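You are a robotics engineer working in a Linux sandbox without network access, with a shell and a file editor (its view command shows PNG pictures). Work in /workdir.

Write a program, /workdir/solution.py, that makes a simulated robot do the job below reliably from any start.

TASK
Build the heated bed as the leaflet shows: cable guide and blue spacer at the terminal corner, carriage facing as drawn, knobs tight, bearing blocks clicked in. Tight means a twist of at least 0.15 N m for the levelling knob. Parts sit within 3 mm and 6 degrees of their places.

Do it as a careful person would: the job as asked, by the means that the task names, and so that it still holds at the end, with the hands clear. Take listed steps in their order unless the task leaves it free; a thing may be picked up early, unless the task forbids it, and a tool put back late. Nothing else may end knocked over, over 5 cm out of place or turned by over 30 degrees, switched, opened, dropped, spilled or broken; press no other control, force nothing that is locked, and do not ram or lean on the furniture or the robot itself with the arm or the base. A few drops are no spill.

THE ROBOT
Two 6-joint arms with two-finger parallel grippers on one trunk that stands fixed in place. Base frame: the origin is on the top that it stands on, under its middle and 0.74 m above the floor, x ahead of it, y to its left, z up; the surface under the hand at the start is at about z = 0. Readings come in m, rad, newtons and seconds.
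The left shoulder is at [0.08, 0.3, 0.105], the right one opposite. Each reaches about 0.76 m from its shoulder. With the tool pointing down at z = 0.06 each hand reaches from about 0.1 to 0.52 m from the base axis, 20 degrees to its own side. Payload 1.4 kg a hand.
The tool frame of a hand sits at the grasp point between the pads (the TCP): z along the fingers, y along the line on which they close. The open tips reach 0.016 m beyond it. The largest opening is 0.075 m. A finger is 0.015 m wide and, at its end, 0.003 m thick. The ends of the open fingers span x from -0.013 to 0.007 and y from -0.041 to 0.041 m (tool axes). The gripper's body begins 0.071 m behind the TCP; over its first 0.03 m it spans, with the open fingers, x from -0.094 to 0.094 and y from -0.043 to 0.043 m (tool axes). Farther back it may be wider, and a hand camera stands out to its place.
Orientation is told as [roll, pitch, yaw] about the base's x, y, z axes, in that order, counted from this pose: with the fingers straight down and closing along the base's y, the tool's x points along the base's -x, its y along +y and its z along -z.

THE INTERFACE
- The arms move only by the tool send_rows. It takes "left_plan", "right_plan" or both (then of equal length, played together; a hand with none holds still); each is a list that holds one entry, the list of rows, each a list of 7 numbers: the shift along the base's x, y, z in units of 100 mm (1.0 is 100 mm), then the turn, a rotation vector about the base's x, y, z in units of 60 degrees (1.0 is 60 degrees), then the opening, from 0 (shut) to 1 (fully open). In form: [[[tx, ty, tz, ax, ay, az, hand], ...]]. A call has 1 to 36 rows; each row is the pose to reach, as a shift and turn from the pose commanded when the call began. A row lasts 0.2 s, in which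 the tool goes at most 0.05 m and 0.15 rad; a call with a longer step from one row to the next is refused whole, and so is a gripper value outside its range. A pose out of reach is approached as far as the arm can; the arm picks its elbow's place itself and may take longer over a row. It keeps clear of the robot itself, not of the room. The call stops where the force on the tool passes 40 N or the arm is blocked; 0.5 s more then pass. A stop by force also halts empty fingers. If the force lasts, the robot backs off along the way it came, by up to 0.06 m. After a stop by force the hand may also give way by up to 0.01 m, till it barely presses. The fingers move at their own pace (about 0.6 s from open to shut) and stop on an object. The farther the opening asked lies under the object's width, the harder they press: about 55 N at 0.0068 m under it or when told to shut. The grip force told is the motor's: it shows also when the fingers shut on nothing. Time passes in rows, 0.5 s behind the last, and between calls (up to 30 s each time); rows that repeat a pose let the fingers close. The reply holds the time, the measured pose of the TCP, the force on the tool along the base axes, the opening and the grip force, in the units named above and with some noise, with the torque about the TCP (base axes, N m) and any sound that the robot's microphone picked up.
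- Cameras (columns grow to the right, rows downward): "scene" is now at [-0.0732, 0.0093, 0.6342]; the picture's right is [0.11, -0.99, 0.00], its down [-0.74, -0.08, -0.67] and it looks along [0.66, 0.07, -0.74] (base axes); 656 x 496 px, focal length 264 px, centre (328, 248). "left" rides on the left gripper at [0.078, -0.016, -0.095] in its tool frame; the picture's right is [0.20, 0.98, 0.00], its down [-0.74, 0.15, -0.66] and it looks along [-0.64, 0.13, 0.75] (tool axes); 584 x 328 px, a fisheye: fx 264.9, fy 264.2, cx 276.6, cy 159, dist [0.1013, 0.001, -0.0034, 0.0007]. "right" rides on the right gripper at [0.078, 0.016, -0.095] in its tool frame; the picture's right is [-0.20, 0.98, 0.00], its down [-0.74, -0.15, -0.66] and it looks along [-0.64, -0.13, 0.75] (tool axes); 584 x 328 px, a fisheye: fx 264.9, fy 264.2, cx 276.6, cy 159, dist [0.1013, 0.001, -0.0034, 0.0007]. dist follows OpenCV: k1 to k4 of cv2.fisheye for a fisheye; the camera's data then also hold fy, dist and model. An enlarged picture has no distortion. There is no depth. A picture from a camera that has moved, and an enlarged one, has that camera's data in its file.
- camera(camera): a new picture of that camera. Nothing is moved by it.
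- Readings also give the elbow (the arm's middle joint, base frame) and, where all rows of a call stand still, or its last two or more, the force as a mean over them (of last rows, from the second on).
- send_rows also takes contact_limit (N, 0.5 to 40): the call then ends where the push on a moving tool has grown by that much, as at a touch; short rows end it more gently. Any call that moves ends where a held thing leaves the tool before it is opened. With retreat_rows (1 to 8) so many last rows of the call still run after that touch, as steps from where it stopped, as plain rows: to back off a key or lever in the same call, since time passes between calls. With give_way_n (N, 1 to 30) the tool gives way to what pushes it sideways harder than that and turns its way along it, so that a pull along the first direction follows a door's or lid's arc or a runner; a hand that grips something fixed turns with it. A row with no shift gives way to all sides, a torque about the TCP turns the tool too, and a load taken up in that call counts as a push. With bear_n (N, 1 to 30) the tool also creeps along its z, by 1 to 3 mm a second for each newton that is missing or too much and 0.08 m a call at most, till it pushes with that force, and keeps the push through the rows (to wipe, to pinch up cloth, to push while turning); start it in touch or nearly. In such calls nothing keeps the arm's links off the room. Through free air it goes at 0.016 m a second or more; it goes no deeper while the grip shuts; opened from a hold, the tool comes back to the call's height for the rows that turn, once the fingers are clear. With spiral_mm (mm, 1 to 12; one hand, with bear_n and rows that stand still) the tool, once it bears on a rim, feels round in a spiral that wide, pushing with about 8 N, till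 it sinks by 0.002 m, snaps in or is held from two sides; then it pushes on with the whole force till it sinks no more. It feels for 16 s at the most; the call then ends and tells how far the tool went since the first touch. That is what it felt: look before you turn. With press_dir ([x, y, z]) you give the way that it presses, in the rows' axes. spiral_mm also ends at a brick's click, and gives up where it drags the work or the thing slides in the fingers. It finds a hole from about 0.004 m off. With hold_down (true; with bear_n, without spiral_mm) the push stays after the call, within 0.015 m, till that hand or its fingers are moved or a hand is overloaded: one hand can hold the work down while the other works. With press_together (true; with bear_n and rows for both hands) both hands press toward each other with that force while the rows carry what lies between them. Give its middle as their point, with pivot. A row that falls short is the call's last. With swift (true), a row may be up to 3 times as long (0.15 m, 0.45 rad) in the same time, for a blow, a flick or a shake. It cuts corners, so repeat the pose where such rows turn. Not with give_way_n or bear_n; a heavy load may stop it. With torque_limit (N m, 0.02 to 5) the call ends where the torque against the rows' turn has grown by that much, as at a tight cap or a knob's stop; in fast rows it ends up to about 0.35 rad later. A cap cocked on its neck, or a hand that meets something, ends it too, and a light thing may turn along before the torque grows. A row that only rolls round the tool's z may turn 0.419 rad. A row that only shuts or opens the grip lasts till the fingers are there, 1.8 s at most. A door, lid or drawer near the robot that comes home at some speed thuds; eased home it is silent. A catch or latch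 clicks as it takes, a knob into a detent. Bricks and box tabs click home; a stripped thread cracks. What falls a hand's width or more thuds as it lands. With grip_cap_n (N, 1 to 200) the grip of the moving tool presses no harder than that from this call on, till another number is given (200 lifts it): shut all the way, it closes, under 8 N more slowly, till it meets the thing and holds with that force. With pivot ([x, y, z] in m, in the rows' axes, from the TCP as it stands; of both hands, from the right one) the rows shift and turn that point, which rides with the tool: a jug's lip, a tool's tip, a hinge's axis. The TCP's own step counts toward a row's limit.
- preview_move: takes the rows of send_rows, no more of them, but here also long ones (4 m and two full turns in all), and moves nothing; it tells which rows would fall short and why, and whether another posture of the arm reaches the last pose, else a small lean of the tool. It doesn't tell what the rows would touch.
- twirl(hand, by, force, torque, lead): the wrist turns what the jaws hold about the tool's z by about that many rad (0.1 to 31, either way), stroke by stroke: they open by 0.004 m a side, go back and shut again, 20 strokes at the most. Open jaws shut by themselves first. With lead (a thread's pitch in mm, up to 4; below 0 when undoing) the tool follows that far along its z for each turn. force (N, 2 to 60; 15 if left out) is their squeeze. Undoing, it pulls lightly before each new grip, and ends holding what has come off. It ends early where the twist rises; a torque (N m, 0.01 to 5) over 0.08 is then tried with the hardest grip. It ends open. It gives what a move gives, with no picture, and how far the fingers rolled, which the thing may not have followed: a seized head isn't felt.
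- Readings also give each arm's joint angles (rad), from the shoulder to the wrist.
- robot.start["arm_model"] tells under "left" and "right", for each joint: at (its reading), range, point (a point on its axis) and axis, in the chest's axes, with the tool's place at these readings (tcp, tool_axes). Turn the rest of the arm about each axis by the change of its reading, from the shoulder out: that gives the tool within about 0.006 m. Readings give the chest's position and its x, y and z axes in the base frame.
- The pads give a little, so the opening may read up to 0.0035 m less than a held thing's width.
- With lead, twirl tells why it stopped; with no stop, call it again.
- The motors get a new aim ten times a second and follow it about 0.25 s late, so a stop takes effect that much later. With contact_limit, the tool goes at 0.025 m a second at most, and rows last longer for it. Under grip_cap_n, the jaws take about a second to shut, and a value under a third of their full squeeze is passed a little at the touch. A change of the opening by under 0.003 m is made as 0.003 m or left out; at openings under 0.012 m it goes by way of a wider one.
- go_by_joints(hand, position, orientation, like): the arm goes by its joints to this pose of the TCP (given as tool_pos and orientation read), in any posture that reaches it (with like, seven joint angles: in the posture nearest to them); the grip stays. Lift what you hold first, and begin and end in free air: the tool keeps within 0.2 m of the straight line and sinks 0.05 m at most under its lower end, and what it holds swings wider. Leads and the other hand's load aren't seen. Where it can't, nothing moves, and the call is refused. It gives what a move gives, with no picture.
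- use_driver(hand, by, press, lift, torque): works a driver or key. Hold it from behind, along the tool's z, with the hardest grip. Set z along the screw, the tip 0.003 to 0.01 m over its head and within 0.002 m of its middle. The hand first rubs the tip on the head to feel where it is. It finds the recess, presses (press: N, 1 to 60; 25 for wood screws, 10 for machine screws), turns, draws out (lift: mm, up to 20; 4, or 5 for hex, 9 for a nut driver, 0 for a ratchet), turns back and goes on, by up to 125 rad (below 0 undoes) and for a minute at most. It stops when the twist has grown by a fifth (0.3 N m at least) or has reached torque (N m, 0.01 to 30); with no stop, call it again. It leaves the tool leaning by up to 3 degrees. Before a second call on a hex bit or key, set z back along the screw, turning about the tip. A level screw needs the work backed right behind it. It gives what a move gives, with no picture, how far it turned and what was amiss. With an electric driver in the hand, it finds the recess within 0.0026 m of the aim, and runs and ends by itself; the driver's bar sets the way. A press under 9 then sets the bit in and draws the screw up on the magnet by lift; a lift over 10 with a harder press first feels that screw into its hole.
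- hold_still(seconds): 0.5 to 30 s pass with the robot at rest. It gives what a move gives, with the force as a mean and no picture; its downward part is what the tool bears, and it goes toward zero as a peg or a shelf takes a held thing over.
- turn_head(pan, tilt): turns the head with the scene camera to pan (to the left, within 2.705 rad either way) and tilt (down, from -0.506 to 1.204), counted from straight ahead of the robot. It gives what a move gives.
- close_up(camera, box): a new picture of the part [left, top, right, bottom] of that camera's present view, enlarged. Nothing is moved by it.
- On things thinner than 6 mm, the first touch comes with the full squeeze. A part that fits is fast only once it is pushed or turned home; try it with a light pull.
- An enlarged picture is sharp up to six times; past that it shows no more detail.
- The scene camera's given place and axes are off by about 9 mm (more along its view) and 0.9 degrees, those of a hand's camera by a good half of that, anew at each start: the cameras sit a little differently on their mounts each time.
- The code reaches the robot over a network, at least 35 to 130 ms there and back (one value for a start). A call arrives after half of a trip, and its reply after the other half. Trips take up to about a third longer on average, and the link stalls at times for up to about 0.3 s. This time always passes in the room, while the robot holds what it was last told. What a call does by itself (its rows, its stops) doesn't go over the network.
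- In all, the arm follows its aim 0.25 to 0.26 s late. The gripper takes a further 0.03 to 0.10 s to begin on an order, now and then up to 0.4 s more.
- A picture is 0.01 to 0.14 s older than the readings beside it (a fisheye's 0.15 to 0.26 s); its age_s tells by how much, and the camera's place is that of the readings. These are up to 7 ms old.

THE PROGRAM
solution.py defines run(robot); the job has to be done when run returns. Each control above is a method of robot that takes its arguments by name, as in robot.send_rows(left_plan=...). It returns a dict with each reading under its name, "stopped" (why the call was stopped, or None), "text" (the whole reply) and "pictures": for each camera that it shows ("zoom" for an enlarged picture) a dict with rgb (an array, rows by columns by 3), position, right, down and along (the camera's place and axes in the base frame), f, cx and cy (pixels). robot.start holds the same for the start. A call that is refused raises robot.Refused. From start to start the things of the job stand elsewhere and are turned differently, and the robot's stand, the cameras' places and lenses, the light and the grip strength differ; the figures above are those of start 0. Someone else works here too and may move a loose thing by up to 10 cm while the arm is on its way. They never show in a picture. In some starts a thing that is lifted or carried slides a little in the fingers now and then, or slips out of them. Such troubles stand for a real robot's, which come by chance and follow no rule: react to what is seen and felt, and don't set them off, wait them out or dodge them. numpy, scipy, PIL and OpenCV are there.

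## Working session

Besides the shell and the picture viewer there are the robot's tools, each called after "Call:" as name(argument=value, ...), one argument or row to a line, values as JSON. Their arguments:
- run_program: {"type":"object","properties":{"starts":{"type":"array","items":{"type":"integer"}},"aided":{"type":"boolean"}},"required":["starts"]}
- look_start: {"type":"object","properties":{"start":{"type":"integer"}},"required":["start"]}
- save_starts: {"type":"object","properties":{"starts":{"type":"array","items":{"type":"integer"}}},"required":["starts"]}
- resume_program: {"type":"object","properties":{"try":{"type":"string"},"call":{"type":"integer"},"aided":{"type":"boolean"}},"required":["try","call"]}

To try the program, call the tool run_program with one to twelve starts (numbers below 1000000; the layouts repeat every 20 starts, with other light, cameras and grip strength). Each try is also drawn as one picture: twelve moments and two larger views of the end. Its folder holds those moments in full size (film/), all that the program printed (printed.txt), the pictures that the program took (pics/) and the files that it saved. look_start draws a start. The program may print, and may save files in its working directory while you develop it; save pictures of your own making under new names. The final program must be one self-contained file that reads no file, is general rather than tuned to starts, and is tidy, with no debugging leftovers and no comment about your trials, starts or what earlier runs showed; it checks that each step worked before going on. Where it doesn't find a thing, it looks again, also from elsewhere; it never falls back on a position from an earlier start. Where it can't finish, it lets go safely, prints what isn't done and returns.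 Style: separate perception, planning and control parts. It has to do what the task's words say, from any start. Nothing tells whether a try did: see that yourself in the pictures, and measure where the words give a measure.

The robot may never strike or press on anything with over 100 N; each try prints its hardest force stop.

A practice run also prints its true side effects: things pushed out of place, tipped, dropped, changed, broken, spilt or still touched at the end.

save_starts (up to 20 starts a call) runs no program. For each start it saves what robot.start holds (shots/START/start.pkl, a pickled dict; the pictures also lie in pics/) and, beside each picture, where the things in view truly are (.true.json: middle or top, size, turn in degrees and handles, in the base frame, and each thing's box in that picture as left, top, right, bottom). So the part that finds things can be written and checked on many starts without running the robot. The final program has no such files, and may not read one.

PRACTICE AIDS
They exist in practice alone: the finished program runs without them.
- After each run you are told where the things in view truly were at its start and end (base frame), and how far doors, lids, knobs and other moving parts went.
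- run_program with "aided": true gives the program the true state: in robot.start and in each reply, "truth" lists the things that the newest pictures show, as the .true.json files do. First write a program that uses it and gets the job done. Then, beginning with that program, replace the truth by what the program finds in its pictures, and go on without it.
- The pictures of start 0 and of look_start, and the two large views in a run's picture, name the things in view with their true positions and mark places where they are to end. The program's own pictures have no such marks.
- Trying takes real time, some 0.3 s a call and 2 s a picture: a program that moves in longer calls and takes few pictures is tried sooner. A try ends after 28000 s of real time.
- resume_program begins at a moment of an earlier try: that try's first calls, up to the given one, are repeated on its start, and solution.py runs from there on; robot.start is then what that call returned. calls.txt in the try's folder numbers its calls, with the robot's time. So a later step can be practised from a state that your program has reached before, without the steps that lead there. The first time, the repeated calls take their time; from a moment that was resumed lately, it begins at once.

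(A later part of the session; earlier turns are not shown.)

```bash
cd /workdir && cat src/20_fit.py src/30_find.py src/35_bench.py
```

```text
# ----------------------------------------------------------------------------
# Perception
# ----------------------------------------------------------------------------

Fit = namedtuple("Fit", "pose support count spread")
TABLE_TINT = np.array([1.0, 0.90, 0.71])


def camera_pose(data):
    u, _, v = np.linalg.svd(np.c_[data["right"], data["down"], data["along"]])
    return pose(data["position"], rotation=u @ v)


def white_balance(table_pixels):
    """Channel gains that give the table top its usual tint."""
    pixels = table_pixels.reshape(-1, 3).astype(float)
    pixels = pixels[(pixels[:, 0] > 1.04 * pixels[:, 2]) & (pixels[:, 0] < 2.1 * pixels[:, 2])
                    & (pixels[:, 1] > 70)]
    if len(pixels) < 50:
        return np.ones(3)
    gains = TABLE_TINT / np.median(pixels / pixels[:, 1:2], axis=0)
    return gains / gains[1]


class Picture:
    """An undistorted, white-balanced picture with the camera's pose as it was read."""

    def __init__(self, data, gains):
        self.rgb = (data["rgb"] * gains).astype(np.float32)
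        self.f = data["f"]
        self.middle = np.array([data["cx"], data["cy"]]) - 0.5
        self.size = np.array(self.rgb.shape[1::-1])
        self.read_pose = camera_pose(data)

    def pixels(self, points):
        """Where points of the camera's frame appear."""
        return self.f * points[..., :2] / np.maximum(points[..., 2:], MM) + self.middle

    def shows(self, points, border=4):
        pixels = self.pixels(points)
        return (points[..., 2] > 0.02) & ((pixels >= border) & (pixels < self.size - border)).all(-1)

    def colours(self, pixels):
        grid = pixels.astype(np.float32)
        return cv2.remap(self.rgb, grid[..., 0], grid[..., 1], cv2.INTER_LINEAR, borderMode=cv2.BORDER_REPLICATE)

    def ground_point(self, camera, pixel, height):
        """Where a pixel's sight line comes down to the given height."""
        ray = camera[:3, :3] @ np.r_[(pixel - self.middle) / self.f, 1]
        return camera[:3, 3] + ray * (height - camera[2, 3]) / min(ray[2], -1e-6)

    def window(self, middle, span):
        """The part of the picture around a pixel."""
        part = copy(self)
        part.corner = np.maximum(middle.astype(int) - span, 0)
        part.area = np.s_[part.corner[1]:int(middle[1]) + span, part.corner[0]:int(middle[0]) + span]
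        part.rgb, part.middle = self.rgb[part.area], self.middle - part.corner
        return part

    def cover(self, solids):
        """The mask of the pixels that solids of the camera's frame cover."""
        mask = np.zeros(self.rgb.shape[:2], np.uint8)
        for solid in solids:
            if solid.corners[:, 2].max() > 0.01:
                outline = cv2.convexHull(np.clip(self.pixels(solid.corners), -3e4, 3e4).astype(np.float32))
                outline -= 0.6 * unit(outline - outline.mean(0))
                cv2.fillConvexPoly(mask, (outline * 16).round().astype(np.int32), 1, cv2.LINE_8, 4)
        return mask


def find_edges(picture, pixels, normals, reach, test):
    """Searches along each normal for the colour step that passes the test.

    Returns the offsets in pixels and whether such a step was found.
    """
    depth = 3 if reach < 9 else 6
    steps = np.arange(-reach - depth, reach + depth + 1.0)
    line = pixels[:, None] + steps[None, :, None] * normals[:, None]
    aside = normals[:, None, ::-1] * [1, -1]
    profile = sum(picture.colours(line + k * aside) for k in (-1, 0, 1)) / 3

    def mean(shifts):
        return sum(profile[:, depth + k:depth + k + 2 * reach + 1] for k in shifts) / len(shifts)

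    inner, outer = mean(range(-depth, -1)), mean(range(2, depth + 1))
    passed = test(inner, outer)
    contrast = np.maximum(((mean([1]) - mean([-1])) * unit(outer - inner)).sum(-1), 0)
    offsets = steps[depth:-depth]
    best = np.argmax(passed * np.sqrt(contrast) * np.exp(-0.5 * (offsets / reach) ** 2), axis=1)
    rows = np.arange(len(best))
    window = profile[rows[:, None], best[:, None] + depth + np.arange(-3, 4)]
    rise = np.maximum(np.diff(np.einsum("nkc,nc->nk", window, (outer - inner)[rows, best])), 0)
    weight = np.maximum(rise - 0.3 * rise.max(1, keepdims=True), 0)
    fine = weight @ np.arange(-2.5, 3) / (weight.sum(1) + 1e-9)
    return offsets[best] + fine, (passed[rows, best] > 0.35) & (contrast[rows, best] > 3)


def match_edges(picture, guess, outline, blockers, reach):
    """Pairs the visible edge samples of a model with edges in the picture.

    Each row holds the model's point, the pixel found, the edge's normal and a
    weight, which is nought where nothing was found.
    """
    back = invert(guess)
    eye, blockers = back[:3, 3], placed(blockers, back)
    rows = [np.zeros((0, 8))]
    for edges, test, weight in outline(eye, picture.f, reach):
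        edges = unhidden(edges[picture.shows(apply(guess, edges[:, :3]))], blockers, eye, MM)
        if not len(edges):
            continue
        pixels = picture.pixels(apply(guess, edges[:, :3]))
        along, out = (picture.pixels(apply(guess, edges[:, :3] + 0.1 * MM * unit(edges[:, k:k + 3]))) - pixels
                      for k in (3, 6))
        normals = unit(along[:, ::-1] * [1, -1])
        normals *= np.where((normals * out).sum(1) < 0, -1, 1)[:, None]
        offsets, found = find_edges(picture, pixels, normals, reach, test)
        rows.append(np.c_[edges[:, :3], pixels + offsets[:, None] * normals, normals, weight * found])
    return np.vstack(rows)


def fit_pose(pictures, guess, outline, blockers, leeway, reaches):
    """Fits a model's pose in the camera's frame to pictures taken from one place.

    leeway holds the standard deviations of the guess along and about the
    model's axes; reaches are the search ranges of the rounds, in pixels.
    """
    current = guess
    stiffness = np.diag(1 / np.square(leeway))
    for reach in reaches:
        matches = [match_edges(picture, current, outline, blockers, reach) for picture in pictures]
        focal = np.concatenate([np.full(len(m), p.f) for m, p in zip(matches, pictures)])
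        sights = np.vstack([(m[:, 3:5] - p.middle) / p.f for m, p in zip(matches, pictures)])
        matches = np.vstack(matches)
        points, normals, weights = matches[:, :3], matches[:, 5:7], matches[:, 7]
        if np.count_nonzero(weights) < 12:
            return Fit(guess, 0.0, 0, np.diag(np.square(leeway)))
        scale = max(0.6, reach / 3)
        # Neighbouring samples err alike, so together they count as some hundred independent ones.
        share = min(1.0, 150 / weights.sum()) / (0.6 * scale) ** 2
        for width in (3 * scale, 2 * scale, scale, scale):
            seen = apply(current, points)
            flat = seen[:, :2] / seen[:, 2:]
            errors = focal * ((flat - sights) * normals).sum(1)
            pull = (focal / seen[:, 2])[:, None] * np.c_[normals, -(normals * flat).sum(1)] @ current[:3, :3]
            jacobian = np.c_[pull, np.cross(points, pull)]
            trust = share * weights / (1 + (errors / width) ** 2) ** 2
            normal = jacobian.T @ (jacobian * trust[:, None]) + stiffness
            gradient = jacobian.T @ (trust * errors) + stiffness @ motion_vector(invert(guess) @ current)
            current = current @ motion(-np.linalg.solve(normal, gradient))
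    good = (weights > 0) & (abs(errors) < np.maximum(1.2, 0.3 * MM * focal / seen[:, 2]))
    return Fit(current, good.mean(), int(good.sum()), np.linalg.inv(normal))


def fisheye_box(lens, points):
    """The square part of a hand camera's picture that holds the points of its frame."""
    aside = np.linalg.norm(points[:, :2], axis=1) + 1e-9
    angle = np.arctan2(aside, points[:, 2])
    bent = angle * (1 + sum(k * angle ** (2 * n + 2) for n, k in enumerate(lens["dist"])))
    pixels = points[:, :2] * (bent / aside)[:, None] * [lens["f"], lens["fy"]] + [lens["cx"], lens["cy"]]
    half = np.clip(np.ptp(pixels, axis=0).max() / 2 + 12, 45, 160)
    middle = np.clip((pixels.min(0) + pixels.max(0)) / 2, half, np.array([584, 328]) - half)
    return [int(round(value)) for value in np.r_[middle - half, middle + half]]


Sighting = namedtuple("Sighting", "shape pose overlap")
BENCH_ZONE = np.array([[-0.06, -0.68], [0.74, 0.64]])
CELL = 4 * MM
BLACK, PALE, TABLE = range(3)


def on_bench(points):
    return ((points[..., :2] > BENCH_ZONE[0]) & (points[..., :2] < BENCH_ZONE[1])).all(-1)


def bench_grid():
    x, y = np.meshgrid(*(np.arange(low, high, CELL) for low, high in BENCH_ZONE.T), indexing="ij")
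    return np.stack([x, y, np.full_like(x, 2 * MM)], -1)


def surface_map(picture, camera, blockers):
    """The bench from above: for each cell, whether it is black, pale or bare table (1), not so (-1) or unseen (0)."""
    points = apply(invert(camera), bench_grid())
    pixels = np.clip(picture.pixels(points), 0, picture.size - 1)
    columns, rows = np.moveaxis(pixels.astype(int), -1, 0)
    seen = picture.shows(points) & (picture.cover(blockers)[rows, columns] == 0) & (points[..., 2] < picture.f * 0.004)
    rgb = picture.colours(pixels)
    warm = ramp(warmth(rgb), 0.12, 0.2)
    bare = rgb.mean(-1)[seen & (warm > 0.5)]
    black = ramp(rgb.mean(-1) / (np.median(bare) if len(bare) else 170), 0.42, 0.3)
    classes = np.stack([black, (1 - black) * (1 - warm), (1 - black) * warm])
    return ((2 * classes - 1) * seen).astype(np.float32)


def bed_plan(x, y):
    side = np.maximum(abs(x), abs(y))
    return [(side > 0.068) & (side < 0.106), 0.5 * (side < 0.058), (side > 0.114) & (side < 0.135)]


def carriage_plan(x, y):
    gap = np.min([solid.distance(np.stack([x, y, np.full_like(x, MM)], -1)) for solid in CARRIAGE.plate], axis=0)
    return [0 * x, 0 * x, ((gap > 4 * MM) & (gap < 20 * MM)) * 0.6 - (gap < 0)]


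def leaflet_plan(x, y):
    sheet = (abs(y) < 0.2) & (x > 0) & (x < 0.03)
    around = ((abs(y) < 0.25) & (x < 0) & (x > -0.03)) | ((abs(abs(y) - 0.245) < 0.025) & (abs(x) < 0.03))
    return [0 * x, sheet, around]


def match_plan(surfaces, plan, radius, yaws):
    """The pose at which a plan view fits the surface map best, and the share of it that does."""
    steps = np.arange(-int(radius / CELL), int(radius / CELL) + 1) * CELL
    x, y = np.meshgrid(steps, steps, indexing="ij")
    best = (-np.inf, None)
    for yaw in yaws:
        kernels = np.array(plan(x * np.cos(yaw) + y * np.sin(yaw), y * np.cos(yaw) - x * np.sin(yaw)), np.float32)
        scores = sum(cv2.filter2D(surface, -1, kernel, borderType=cv2.BORDER_CONSTANT)
                     for surface, kernel in zip(surfaces, kernels) if kernel.any()) / abs(kernels).sum()
        if scores.max() > best[0]:
            cell = np.unravel_index(scores.argmax(), scores.shape)
            best = (scores.max(), pose([*(BENCH_ZONE[0] + CELL * np.array(cell)), 0], yaw))
    return best[1], best[0]


def terminal_shown(picture, bed):
    """How red the picture is where a bed of the camera's frame has its terminal."""
    top = apply(bed, np.array([[(x, y, 12) for x in range(-58, -32, 4) for y in (96, 106)]]) * MM)
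    return (RED(picture.colours(picture.pixels(top))) * picture.shows(top)).mean()


def find_flat(shape, picture, camera, blockers, leeway):
    """Searches a picture for the bed or the carriage; returns its fit in the camera's frame, or None."""
    plan = bed_plan if shape is BED else carriage_plan
    rough, share = match_plan(surface_map(picture, camera, blockers), plan, 0.19, np.arange(0, 90, 5) * DEG)
    if share < 0.15:
        return None
    reach = int(np.clip(12 * MM * picture.f / np.linalg.norm(rough[:3, 3] - camera[:3, 3]), 9, 40))
    reaches = (reach, reach, max(6, reach // 2), 5, 3, 3)
    fits = [fit_pose([picture], invert(camera) @ rough @ pose(yaw=quarter * 90 * DEG), shape.outline, blockers,
                     leeway, reaches) for quarter in range(4)]
    merits = np.array([terminal_shown(picture, fit.pose) if shape is BED else fit.support for fit in fits])
    second, best = np.argsort(merits)[-2:]
    clear = merits[best] - merits[second] > (0.3 if shape is BED else 0.06)
    return fits[best] if clear and fits[best].support > 0.55 and fits[best].count > 60 else None


def find_leaflet(surfaces):
    """The middle of the leaflet's lower edge, with x pointing behind it, or None."""
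    place, share = match_plan(surfaces, leaflet_plan, 0.28, np.arange(-40, 41, 2) * DEG)
    return place if share > 0.4 else None


def match_blob(picture, camera, shape, blob, unknown, stances):
    """Of the stances, shifted sideways, the one whose silhouette overlaps a blob of pixels best."""
    rows, columns = np.nonzero(blob)
    middle = np.array([columns.mean(), rows.mean()])
    to_camera = invert(camera)
    span = int(1.5 * shape.radius * picture.f / apply(to_camera, picture.ground_point(camera, middle, 0.01))[2]) + 4
    window = picture.window(middle, span)
    blob, known, corner = blob[window.area], ~unknown[window.area], window.corner
    best = Sighting(shape, None, 0.0)
    for stance in stances:
        centre, aim = apply(stance, shape.centre), middle.copy()
        for _ in range(3):
            place = pose(picture.ground_point(camera, aim, centre[2]) - centre) @ stance
            whole = window.cover(placed(shape.fillers + shape.solids, to_camera @ place)) > 0
            rows, columns = np.nonzero(whole & known)
            if len(rows) < 0.45 * whole.sum() or not len(rows):
                break
            overlap = (whole & blob).sum() / ((whole & known) | blob).sum()
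            if overlap > best.overlap:
                best = Sighting(shape, place, overlap)
            aim += middle - corner - [columns.mean(), rows.mean()]
    return best


def upright_stances(shape):
    return [pose(yaw=yaw) for yaw in np.arange(0, shape.period, 15 * DEG)] or [np.eye(4)]


def find_small_parts(picture, camera, blockers, floor_under):
    """Sightings of the small parts.

    floor_under(shape, sight) gives the height of what a part rests on that is
    seen along a sight line (a function of height), or None where none can be.
    """
    unknown = cv2.dilate(picture.cover(blockers), np.ones((5, 5), np.uint8)) > 0
    sightings = []
    for shape in SMALL_SHAPES:
        mask = ((shape.colour(picture.rgb) > 0.5) & ~unknown).astype(np.uint8)
        count, labels, boxes, middles = cv2.connectedComponentsWithStats(mask)
        for label in range(1, count):
            sight = partial(picture.ground_point, camera, middles[label])
            radius = shape.radius * picture.f / np.linalg.norm(sight(shape.centre[2]) - camera[:3, 3])
            if radius < 4 or boxes[label, cv2.CC_STAT_AREA] < 0.3 * radius ** 2:
                continue
            floor = floor_under(shape, sight)
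            if floor is None:
                continue
            blob = np.zeros(mask.shape, np.uint8)
            contours = cv2.findContours((labels == label).astype(np.uint8), cv2.RETR_EXTERNAL, cv2.CHAIN_APPROX_SIMPLE)
            blob = cv2.drawContours(blob, contours[0], -1, 1, cv2.FILLED) > 0
            stances = [raised(stance, floor) for stance in upright_stances(shape)]
            sighting = match_blob(picture, camera, shape, blob, unknown, stances)
            if sighting.overlap > 0.5:
                sightings.append(sighting)
                unknown = unknown | blob
    return sightings


class Part:
    """A loose part and where it was last seen."""

    def __init__(self, shape, place):
        self.shape, self.pose = shape, place


class Slot:
    """The place of a part.  Its seat is in the bed's frame; entry is the height over it at which the part engages."""

    def __init__(self, name, shape, seat, entry):
        self.name, self.shape, self.seat, self.entry = name, shape, seat, entry


def make_slots():
    """The leaflet's steps, each a list of slots that may be filled in any order."""
    def on_stud(name, shape, stud, height):
        return Slot(name, shape, pose(stud + height * UP), STUD_TOP - height)

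    deck = BED_TOP + TALL_SPACER.height
    return [[on_stud("cable guide", GUIDE, STUDS[0], BED_TOP)],
            [on_stud("blue spacer", SHORT_SPACER, STUDS[0], deck - SHORT_SPACER.height)],
            [on_stud(f"orange spacer {k}", TALL_SPACER, STUDS[k], BED_TOP) for k in (1, 2, 3)],
            [on_stud("carriage", CARRIAGE, np.zeros(3), deck)],
            [on_stud(f"knob {k + 1}", KNOB, STUDS[k], deck + 3 * MM) for k in range(4)],
            [Slot(f"bearing block {k + 1}", BLOCK, pose(POCKETS[k] + deck * UP), POCKET_DEPTH) for k in range(3)]]


class Bench:
    """What is known of the things on the table."""

    def __init__(self):
        self.bed = self.leaflet = None
        self.steps, self.loose, self.mounted = make_slots(), [], []

    def parts(self, shape):
        return [part for part in self.loose if part.shape is shape]

    def mounted_solids(self, bed, without=None):
        return [solid for slot in self.mounted if slot is not without
                for solid in placed(slot.shape.rough, bed @ slot.seat)]

    def solids(self, without=None):
        """The rough solids of everything on the table."""
        solids = placed(BED.rough, self.bed) + self.mounted_solids(self.bed)
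        if self.leaflet is not None:
            solids.append(LEAFLET.moved(self.leaflet))
        return solids + [solid for part in self.loose if part is not without
                         for solid in placed(part.shape.rough, part.pose)]

    def out_of_bounds(self, point):
        """Whether a point lies off the bench or is only the place of a drawing on the leaflet."""
        if self.leaflet is not None:
            behind, aside, _ = apply(invert(self.leaflet), point)
            if behind > 0 and abs(aside) < 0.22 + 0.6 * behind:
                return True
        return not on_bench(point)

    def floors(self):
        """The slabs on which a dropped part may come to rest, the highest first."""
        slabs = placed(BED.rough[:2], self.bed)
        for place in ([part.pose for part in self.parts(CARRIAGE)]
                      + [self.bed @ slot.seat for slot in self.mounted if slot.shape is CARRIAGE]):
            slabs += placed(CARRIAGE.rough[:3], place)
        return sorted(slabs, key=lambda slab: -slab.centre[2])

    def floor_under(self, shape, sight):
        """The height on which a part rests that is seen along a sight line, or None if no loose one can be there."""
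        along = unit(sight(0.0) - sight(MM))
        for slot in self.mounted:
            aside = np.cross(apply(self.bed @ slot.seat, shape.centre) - sight(0.0), along)
            if slot.shape is shape and np.linalg.norm(aside) < shape.radius:
                return None
        for slab in self.floors():
            top = slab.corners[:, 2].max()
            if slab.distance(np.r_[sight(top + shape.centre[2])[:2], slab.centre[2]]) < 0:
                return top
        return None if self.out_of_bounds(sight(shape.centre[2])) else 0.0

    def update(self, picture, camera, blockers):
        """Brings the list of small loose parts up to date with a picture; returns the parts that it shows."""
        to_camera = invert(camera)
        fixed = placed(BED.raised[1:] + self.mounted_solids(np.eye(4)), to_camera @ self.bed)
        blockers = blockers + [solid for solid in fixed if solid.radius < 0.04]
        hidden = picture.cover(blockers) > 0
        shown = []
        for sighting in find_small_parts(picture, camera, blockers, self.floor_under):
            near = [part for part in self.parts(sighting.shape)
                    if part not in shown and ground_gap(part.pose, sighting.pose) < 0.03]
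            if not near:
                near = [Part(sighting.shape, sighting.pose)]
                self.loose += near
            shown.append(min(near, key=lambda part: ground_gap(part.pose, sighting.pose)))
            shown[-1].pose = sighting.pose
        for part in [part for part in self.loose if part not in shown and part.shape.colour]:
            hull = part.shape.hull.moved(to_camera @ part.pose)
            area = picture.cover([hull]) > 0
            if picture.shows(hull.corners).all() and area.sum() > 80 and hidden[area].mean() < 0.3:
                if part.shape.colour(picture.rgb[area]).mean() < 0.1:
                    self.loose.remove(part)
        return shown
```

```bash
cd /workdir && cat src/40_arm.py src/50_plan.py
```

```text
# ----------------------------------------------------------------------------
# Planning
# ----------------------------------------------------------------------------

JOINTS = [0, 1, 3, 4, 5, 6]
FINGERS_DOWN = np.diag([-1.0, 1.0, -1.0])
JOINT_MARGIN = 0.07
LEAST_ELBOW_BEND = 0.45


def tool_pose(position, yaw, tilt):
    """The fingers point down and lean by tilt toward the heading yaw; they close across it."""
    return pose(position, yaw) @ turned([0, -tilt, 0]) @ pose(rotation=FINGERS_DOWN)


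def tool_yaw(tool):
    return np.arctan2(-tool[..., 0, 1], tool[..., 1, 1])


class Arm:
    """The kinematics of one arm, as it reads and as it truly is.

    The true tool is the read one with an offset on each joint and on the arm's
    base; the camera has an offset on its mount.  All are found by calibrate.
    """

    SPREADS = np.repeat([0.05, 5 * MM, 0.007, 20 * MM, 0.01], [6, 3, 3, 3, 3])

    def __init__(self, model, chest, mount):
        self.home, self.limits = np.array(model["at"])[JOINTS], np.array(model["range"])[JOINTS]
        self.points = np.array(model["point"])[JOINTS] + chest
        self.axes = unit(np.array(model["axis"])[JOINTS])
        self.tool = pose(np.array(model["tcp"]) + chest, rotation=np.array(model["tool_axes"]).T)
        self.tool[:3, :3] = Rotation.from_matrix(self.tool[:3, :3]).as_matrix()
        self.foot = self.points[0] * [1, 1, 0]
        self.read_mount = mount
        self.set_errors(np.zeros(18))

    def set_errors(self, errors):
        self.errors = errors
        self.offsets, self.base = errors[:6], motion(errors[12:])
        self.mount = self.read_mount @ motion(errors[6:12])

    def links(self, joints):
        """How each link has moved from its home, for rows of joint angles."""
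        moves, current = [], np.eye(4)
        for point, axis, angle in zip(self.points, self.axes, np.moveaxis(joints - self.home, -1, 0)):
            cross = np.cross(np.eye(3), axis)
            angle = np.asarray(angle)[..., None, None]
            turn = np.eye(3) + np.sin(angle) * cross + (1 - np.cos(angle)) * (cross @ cross)
            step = np.zeros(turn.shape[:-2] + (4, 4))
            step[..., :3, :3], step[..., :3, 3], step[..., 3, 3] = turn, point - turn @ point, 1
            current = current @ step
            moves.append(current)
        return np.stack(moves, -3)

    def read_tool(self, joints):
        return self.links(joints)[..., -1, :, :] @ self.tool

    def true_tool(self, joints):
        return self.base @ self.read_tool(joints + self.offsets)

    def skeleton(self, joints):
        """The points on the joints' axes, from the base out."""
        moves = self.base @ self.links(joints + self.offsets)
        return np.einsum("...kij,kj->...ki", moves[..., :3, :3], self.points) + moves[..., :3, 3]

    def solve(self, tools, seed=None):
        """The readings that bring the true tool to each pose, and how far they stay inside their ranges."""
        goals = invert(self.base) @ np.reshape(tools, (-1, 4, 4))
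        if seed is None:
            joints = np.tile(self.home, (len(goals), 1))
            away = goals[:, :3, 3] - self.foot
            swing, sense = np.arctan2(away[:, 1], away[:, 0]), np.sign(self.axes[0, 2])
            joints[:, 0], joints[:, 5] = sense * swing, sense * wrap(swing - tool_yaw(goals))
        else:
            joints = np.broadcast_to(seed + self.offsets, (len(goals), 6)).copy()
        for _ in range(25):
            moves = self.links(joints)
            tool = moves[:, -1] @ self.tool
            miss = np.c_[goals[:, :3, 3] - tool[:, :3, 3], 0.2 * rotation_vector(goals @ tool.transpose(0, 2, 1))]
            if abs(miss).max() < 1e-6:
                break
            axes = np.einsum("nkij,kj->nki", moves[..., :3, :3], self.axes)
            points = np.einsum("nkij,kj->nki", moves[..., :3, :3], self.points) + moves[..., :3, 3]
            columns = np.concatenate([np.cross(axes, tool[:, None, :3, 3] - points), 0.2 * axes], -1)
            step = np.linalg.solve(columns @ columns.transpose(0, 2, 1) + 1e-5 * np.eye(6), columns @ miss[..., None])
            joints += step[..., 0] / np.maximum(1, abs(step).max(1) / 0.4)
        middles = self.limits.mean(1)
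        joints = middles + wrap(joints - self.offsets - middles)
        room = np.minimum(joints - self.limits[:, 0], self.limits[:, 1] - joints)
        room[:, 2] = np.minimum(room[:, 2], joints[:, 2] - LEAST_ELBOW_BEND)
        return joints, np.where(np.linalg.norm(miss, axis=1) < 0.2 * MM, room.min(1), -1.0)

    def postures(self, tools, seed=None):
        """The readings for poses that have to be in reach."""
        joints, room = self.solve(tools, seed)
        if room.min() < 0:
            raise Trouble("a pose is out of the arm's reach")
        return joints

    def calibrate(self, views):
        """Fits the errors to views, each of joint readings and the camera's true pose."""
        joints, cameras = (np.array(column) for column in zip(*views))

        def misfit(scaled):
            self.set_errors(scaled * self.SPREADS)
            gaps = invert(self.true_tool(joints) @ self.mount) @ cameras
            return np.c_[gaps[:, :3, 3] / (0.7 * MM), rotation_vector(gaps) / (0.2 * DEG)]

        def residuals(scaled):
            values = misfit(scaled).ravel()
            return np.r_[values / (1 + (values / 2) ** 2) ** 0.25, scaled]

        return np.linalg.norm(misfit(least_squares(residuals, self.errors / self.SPREADS).x), axis=1)


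class Cluster:
    """Solids packed for quick distance checks."""

    def __init__(self, solids):
        self.planes = np.vstack([solid.planes for solid in solids]).astype(np.float32)
        self.starts = np.cumsum([0] + [len(solid.planes) for solid in solids[:-1]])
        self.corners = np.vstack([solid.corners for solid in solids])
        ends = np.vstack([solid.corners[solid.seams] for solid in solids])
        self.points = np.vstack([self.corners] + [ends[:, 0] + share * (ends[:, 1] - ends[:, 0])
                                                  for share in (0.2, 0.4, 0.6, 0.8)])

    def distance(self, points):
        heights = self.planes[:, :3] @ points.T.astype(np.float32) + self.planes[:, 3:]
        return np.maximum.reduceat(heights, self.starts).min()

    def clearance(self, place, room):
        """A lower bound of the gap between these solids, at a pose, and those of the room."""
        return min(room.distance(apply(place, self.points)), self.distance(apply(invert(place), room.corners)))


@lru_cache(maxsize=None)
def hand_body(opening):
    return Cluster(fingers(opening) + WRIST)


def loaded_body(opening, shape, in_tool):
    return Cluster(fingers(opening) + WRIST + placed(shape.rough, in_tool))


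# How a shape is taken: where the fingertips come, the yaws of the tool with the width across, and the squeeze in N.
Grip = namedtuple("Grip", "point widths squeeze")
GRIPS = {
    GUIDE: Grip((0, 19.5, 5), {90: 18, -90: 18}, 20),
    SHORT_SPACER: Grip((0, 0, 4), {0: 16}, 4),
    TALL_SPACER: Grip((0, 0, 5.5), {0: 16}, 4),
    CARRIAGE: Grip((0, 0, 11), {90: 16, -90: 16}, 50),
    KNOB: Grip((0, 0, 3.5), {0: 40}, 25),
    BLOCK: Grip((0, 0, 11), {0: 32, 90: 22, 22: 38, -22: 38, 45: 39, -45: 39, 68: 33, -68: 33}, 40),
}
TILTS = np.array([-24, -12, 0, 8, 15, 22, 28, 35, 42]) * DEG
TAKING_GAP, LEAVING_GAP = 14 * MM, 6 * MM
LOOK_HEIGHT, ENTRY_GAP = 40 * MM, 12 * MM
SWEEP_STEP, SWEEP_OPENING, MOST_ROLL = 7.5 * DEG, 54 * MM, 108 * DEG

Hold = namedtuple("Hold", "arm yaw tilt")
Stance = namedtuple("Stance", "merit hold place tool")
Leg = namedtuple("Leg", "part take leave slot")
Sweep = namedtuple("Sweep", "merit arm tools")


def grasp_offset(shape, hold):
    """The tool's pose in the frame of the part that it holds."""
    tip = (np.array(GRIPS[shape].point) + 5.5 * abs(np.sin(hold.tilt)) * UP) * MM
    return tool_pose(tip, hold.yaw * DEG, hold.tilt) @ pose([-0.5 * MM, 0, -FINGER_TIP])


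def grip_width(shape, hold):
    return GRIPS[shape].widths[hold.yaw] * MM


def twins(shape, place):
    """The poses in which a shape looks the same as in this one."""
    return np.array([place @ pose(yaw=yaw) for yaw in np.arange(0, 2 * np.pi - 0.01, shape.period or 15 * DEG)])


class Planner:
    """Chooses hands, grasps and ways.  permits(arm, joints) asks the robot whether it can take these postures."""

    def __init__(self, bench, arms, permits):
        self.bench, self.arms, self.permits = bench, arms, permits
        self.refused = []

    def room(self, without=None, near=None):
        solids = self.bench.solids(without) + placed(MAST, self.arms[0].base)
        solids += [solid for arm in self.arms for solid in placed(TURRET, arm.base @ pose(arm.foot))]
        if near is not None:
            solids.sort(key=lambda solid: solid.distance(near))
            solids = solids[:1] + [solid for solid in solids[1:] if solid.distance(near) < 0.17]
        return Cluster(solids)

    def ease(self, hold, tools, rises):
        """The merit of each tool pose for the arm's joints, -inf where it can't move straight through the rises."""
        joints, room = hold.arm.solve(tools)
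        for rise in rises:
            lifted = tools.copy()
            lifted[:, 2, 3] += rise
            room = np.minimum(room, hold.arm.solve(lifted, joints)[1])
        merit = np.minimum(room, 0.3) / 0.3 - 0.2 * abs(joints[:, 5]) - 1.5 * abs(hold.tilt - 10 * DEG)
        merit -= abs(np.sin(2 * hold.yaw * DEG)) * 1.5
        for arm, tool in self.refused:
            if arm is hold.arm:
                merit -= 2 * ((np.linalg.norm(tools[:, :3, 3] - tool[:3, 3], axis=1) < 0.02)
                              & (np.linalg.norm(tools[:, :3, :3] - tool[:3, :3], axis=(1, 2)) < 0.3))
        return np.where(room > JOINT_MARGIN, merit, -np.inf)

    def stances(self, shape, hold, places, gap, rise, room, present=None):
        """The best few ways to have the part at one of the places in this hold, the best first."""
        if ground_gap(places[0], pose(hold.arm.foot)) > 0.68:
            return []
        tools = places @ grasp_offset(shape, hold)
        merits = self.ease(hold, tools, [rise])
        if present is not None:
            merits += np.linalg.norm(tools[:, :3, :3] - present[:3, :3], axis=(1, 2)) < 0.35
        body, found = hand_body(grip_width(shape, hold) + gap), []
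        behind_tips = body.corners[body.corners[:, 2] < 0]
        for index in np.argsort(-merits)[:np.isfinite(merits).sum()]:
            if len(found) >= 3 and found[2].merit >= merits[index]:
                break
            tool = tools[index]
            clearance = min(body.clearance(tool, room), body.clearance(raised(tool, rise), room),
                            apply(tool, behind_tips)[:, 2].min())
            if clearance > 1.5 * MM:
                found.append(Stance(merits[index] - 2 * ramp(clearance, 8 * MM, 0), hold, places[index], tool))
                found.sort(key=lambda stance: -stance.merit)
        return found

    def holds(self, shape):
        return [Hold(arm, yaw, tilt) for arm in self.arms for yaw in GRIPS[shape].widths for tilt in TILTS]

    def takes(self, part, tool=None):
        """The ways to take a part; those that need little change from the tool's pose are preferred."""
        room = self.room(part, part.pose[:3, 3])
        places = twins(part.shape, part.pose)
        return [stance for hold in self.holds(part.shape)
                for stance in self.stances(part.shape, hold, places, TAKING_GAP, LOOK_HEIGHT / 2, room, tool)]

    def mountings(self, slot, holds):
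        seat = self.bench.bed @ slot.seat
        room = self.room(None, seat[:3, 3])
        return [stance for hold in holds for stance in
                self.stances(slot.shape, hold, twins(slot.shape, seat), LEAVING_GAP, slot.entry + ENTRY_GAP, room)]

    def way_to_body(self, point):
        """The level way from a point to the nearest of the turrets and the mast."""
        ways = (np.array([arm.foot for arm in self.arms] + [np.zeros(3)]) - point) * [1, 1, 0]
        return ways[np.argmin(np.linalg.norm(ways, axis=1))]

    def near_body(self, point, postures):
        return np.linalg.norm(self.way_to_body(point)) < 0.24 or abs(postures[:, 0]).max() > 70 * DEG

    def allowed(self, stance, verdicts):
        """Whether the robot's own guard lets the arm take a stance; it is only asked near the robot's body."""
        key = id(stance)
        if key not in verdicts:
            arm, tool = stance.hold.arm, stance.tool
            astray = pose(unit(self.way_to_body(tool[:3, 3])) * 4 * MM - 8 * MM * UP) @ tool
            postures = arm.solve([raised(tool, LOOK_HEIGHT / 2), tool, astray])[0]
            verdicts[key] = not self.near_body(tool[:3, 3], postures) or self.permits(arm, postures)
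        return verdicts[key]

    def first_allowed(self, choices):
        """Of (merit, stances, ...) tuples, the best one whose stances are all allowed."""
        verdicts = {}
        for choice in sorted(choices, key=lambda choice: -choice[0]):
            if len(verdicts) < 60 and all(self.allowed(stance, verdicts) for stance in choice[1]):
                return choice
        return None

    def leg(self, parts, slot, tool=None):
        """The next move of one of the parts: to the slot, or else to a spot from which a hand can go on."""
        square = [hold for hold in self.holds(slot.shape) if hold.yaw % 90 == 0]
        leaves = self.mountings(slot, [hold for hold in square if hold.tilt < 30 * DEG]) or self.mountings(slot, square)
        if not leaves:
            raise Trouble(f"no hand reaches the place of the {slot.name}")
        takes = [(part, take) for part in parts for take in self.takes(part, tool)]
        direct = self.first_allowed([(take.merit + 1.5 * leave.merit - ground_gap(take.place, leave.place),
                                      (take, leave), part)
                                     for part, take in takes for leave in leaves if take.hold == leave.hold])
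        if direct and direct[0] > -4.5:
            return Leg(direct[2], *direct[1], slot)
        relay = self.relay(takes, leaves)
        if not relay and not direct:
            raise Trouble(f"no hand can take a {slot.shape.name} where it lies")
        return relay or Leg(direct[2], *direct[1], slot)

    def free_spots(self, part):
        """Places on the table with room for the part, the nearest first."""
        solids = self.bench.solids(part) + MAST + [solid for arm in self.arms for solid in placed(TURRET, pose(arm.foot))]
        spots = np.array([(x, y, 2 * MM) for x in np.arange(0.11, 0.5, 0.025) for y in np.arange(-0.45, 0.53, 0.025)])
        gaps = np.min([solid.distance(spots + height * UP) for solid in solids for height in (0, 0.02)], axis=0)
        spots = spots[gaps > part.shape.radius + (8 * MM if part.shape is CARRIAGE else 22 * MM)] * [1, 1, 0]
        return spots[np.argsort(np.linalg.norm(spots - part.pose[:3, 3], axis=1))]

    def relay(self, takes, leaves):
        """A move to a free spot, at which one of the holds that serve the slot can take the part again."""
        choices = []
        leaves = sorted(leaves, key=lambda leave: -leave.merit)
        onwards = {leave.hold[:2]: leave for leave in reversed(leaves) if leave.merit > leaves[0].merit - 1}
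        for arm in self.arms:
            first = self.first_allowed([(take.merit - ground_gap(take.place, leaves[0].place), [take], part)
                                        for part, take in takes if take.hold.arm is arm])
            if first:
                choices += [choice for onward in onwards.values()
                            for choice in self.relay_spots(first[2], first[1][0], onward)]
        best = self.first_allowed(choices)
        return best and Leg(best[2], best[3], best[1][0], None)

    def relay_spots(self, part, take, onward):
        shape, spots = part.shape, self.free_spots(part)
        for hold in (take.hold, onward.hold):
            spots = spots[np.linalg.norm(spots - hold.arm.foot, axis=1) < 0.52]
        choices = []
        for spot in spots[:60:2]:
            places = np.array([pose(spot - apply(pose(yaw=yaw), shape.centre) * [1, 1, 0], yaw)
                               for yaw in np.arange(0, 360, 30) * DEG])
            merits = self.ease(take.hold, places @ grasp_offset(shape, take.hold), [LOOK_HEIGHT])
            again = self.ease(onward.hold, places @ grasp_offset(shape, onward.hold), [LOOK_HEIGHT])
            turns = round(shape.period / (30 * DEG)) or 1
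            merits += np.tile(again.reshape(-1, turns).max(0), 12 // turns)
            if np.isfinite(merits.max()):
                place, room = places[merits.argmax()], self.room(part, spot)
                pair = (self.stances(shape, take.hold, place[None], TAKING_GAP, LOOK_HEIGHT, room)[:1]
                        + self.stances(shape, onward.hold, twins(shape, place), TAKING_GAP, LOOK_HEIGHT, room)[:1])
                if len(pair) == 2:
                    way = ground_gap(part.pose, place) + ground_gap(place, onward.place)
                    choices.append((sum(stance.merit for stance in (take, onward, *pair)) - 2 * way, pair, part, take))
            if len(choices) >= 8:
                break
        return choices

    def spot_for(self, part, take):
        """A place on the table where a hand can set down the part that it has taken."""
        best = self.first_allowed(self.relay_spots(part, take, take))
        if not best:
            raise Trouble(f"no room to put the {part.shape.name} down")
        return best[1][0].place

    def sweeps(self, place, arm, tilt, room):
        """The longest clockwise turn that a hand can give a knob, and its middle part."""
        tools = np.array([pose(yaw=-yaw) for yaw in np.arange(0, 2 * np.pi - 0.01, SWEEP_STEP)])
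        tools = raised(tools @ grasp_offset(KNOB, Hold(arm, 0, tilt)), MM)
        joints, slack = arm.solve(pose(place) @ tools)
        body, runs = hand_body(SWEEP_OPENING), [[]]
        free = (slack > JOINT_MARGIN) & (abs(joints[:, 5]) < MOST_ROLL)
        for index in np.roll(np.arange(len(tools)), -np.argmin(free)):
            if free[index] and body.clearance(pose(place) @ tools[index], room) > 2.5 * MM:
                runs[-1].append(index)
            else:
                runs.append([])
        run = max(runs, key=len)
        return [Sweep(len(part) * SWEEP_STEP - 2 * np.ptp(joints[part, 1:3], axis=0).sum(), arm, tools[part])
                for part in (run, run[len(run) // 5:-(len(run) // 5)]) if len(part) > 8]

    def sweep(self, place):
        """How to turn a knob at a place: tool poses about it, far apart in yaw but close in the heavy joints."""
        room = self.room(None, place)
        choices = [sweep for arm in self.arms if np.linalg.norm(place - arm.foot) < 0.6 for tilt in TILTS[2:-1]
                   for sweep in self.sweeps(place, arm, tilt, room)]
        for sweep in sorted(choices, key=lambda sweep: -sweep.merit):
            postures = sweep.arm.solve(pose(place) @ sweep.tools)[0]
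            if not self.near_body(place, postures) or self.permits(sweep.arm, postures[::2]):
                return sweep
        raise Trouble("no hand has room to turn the knob")

    @staticmethod
    def lofted(arm, joints, body, height, radius=np.inf):
        """A posture near this one in which the hand is at least that high and at most that far out."""
        tool = arm.true_tool(joints)
        out = (tool[:3, 3] - arm.foot) * [1, 1, 0]
        options = []
        for lean, back in product((0, 0.12, 0.25, 0.4), (0, 0.03, 0.07, 0.12, -0.04)):
            option = advanced(tool, np.r_[-unit(out) * max(back, np.linalg.norm(out) - radius),
                                          lean * np.cross(unit(out), UP)])
            options.append((lean / 4 + abs(back), raised(option, max(0, height - apply(option, body.corners)[:, 2].min()))))
        options.sort(key=lambda option: option[0])
        postures, room = arm.solve([option[1] for option in options], joints)
        return postures[np.argmax(room > 0.03)] if room.max() > 0.03 else joints

    def route(self, arm, start, goal, body, without=None):
        """Waypoints of a way through free air, as low and as direct as the things around allow."""
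        room = self.room(without)

        def clearance(joints):
            tool = arm.true_tool(joints)
            return min(body.clearance(tool, room), apply(tool, body.corners)[:, 2].min())

        wanted = min(14 * MM, clearance(start) - MM, clearance(goal) - MM)
        best = (-np.inf, None)
        for radius, height in product((np.inf, 0.42, 0.28), (0, 0.045, 0.06, 0.08, 0.11)):
            path = [self.lofted(arm, start, body, height), self.lofted(arm, start, body, height, radius),
                    self.lofted(arm, goal, body, height, radius), self.lofted(arm, goal, body, height), goal]
            path = [b for a, b in zip([start] + path, path) if abs(b - a).max() > 1e-3] or [goal]
            gap = np.inf
            for a, b in zip([start] + path, path):
                for joints in np.linspace(a, b, 2 + int((abs(b - a) * [8, 6, 5, 3, 3, 2]).sum() * 2))[1:]:
                    gap = min(gap, clearance(joints)) if gap > best[0] else gap
            if gap >= wanted:
                return path
            best = max(best, (gap, path), key=lambda entry: entry[0])
        if best[0] < min(wanted, 2 * MM):
            raise Trouble("no clear way for the hand")
        return best[1]
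```

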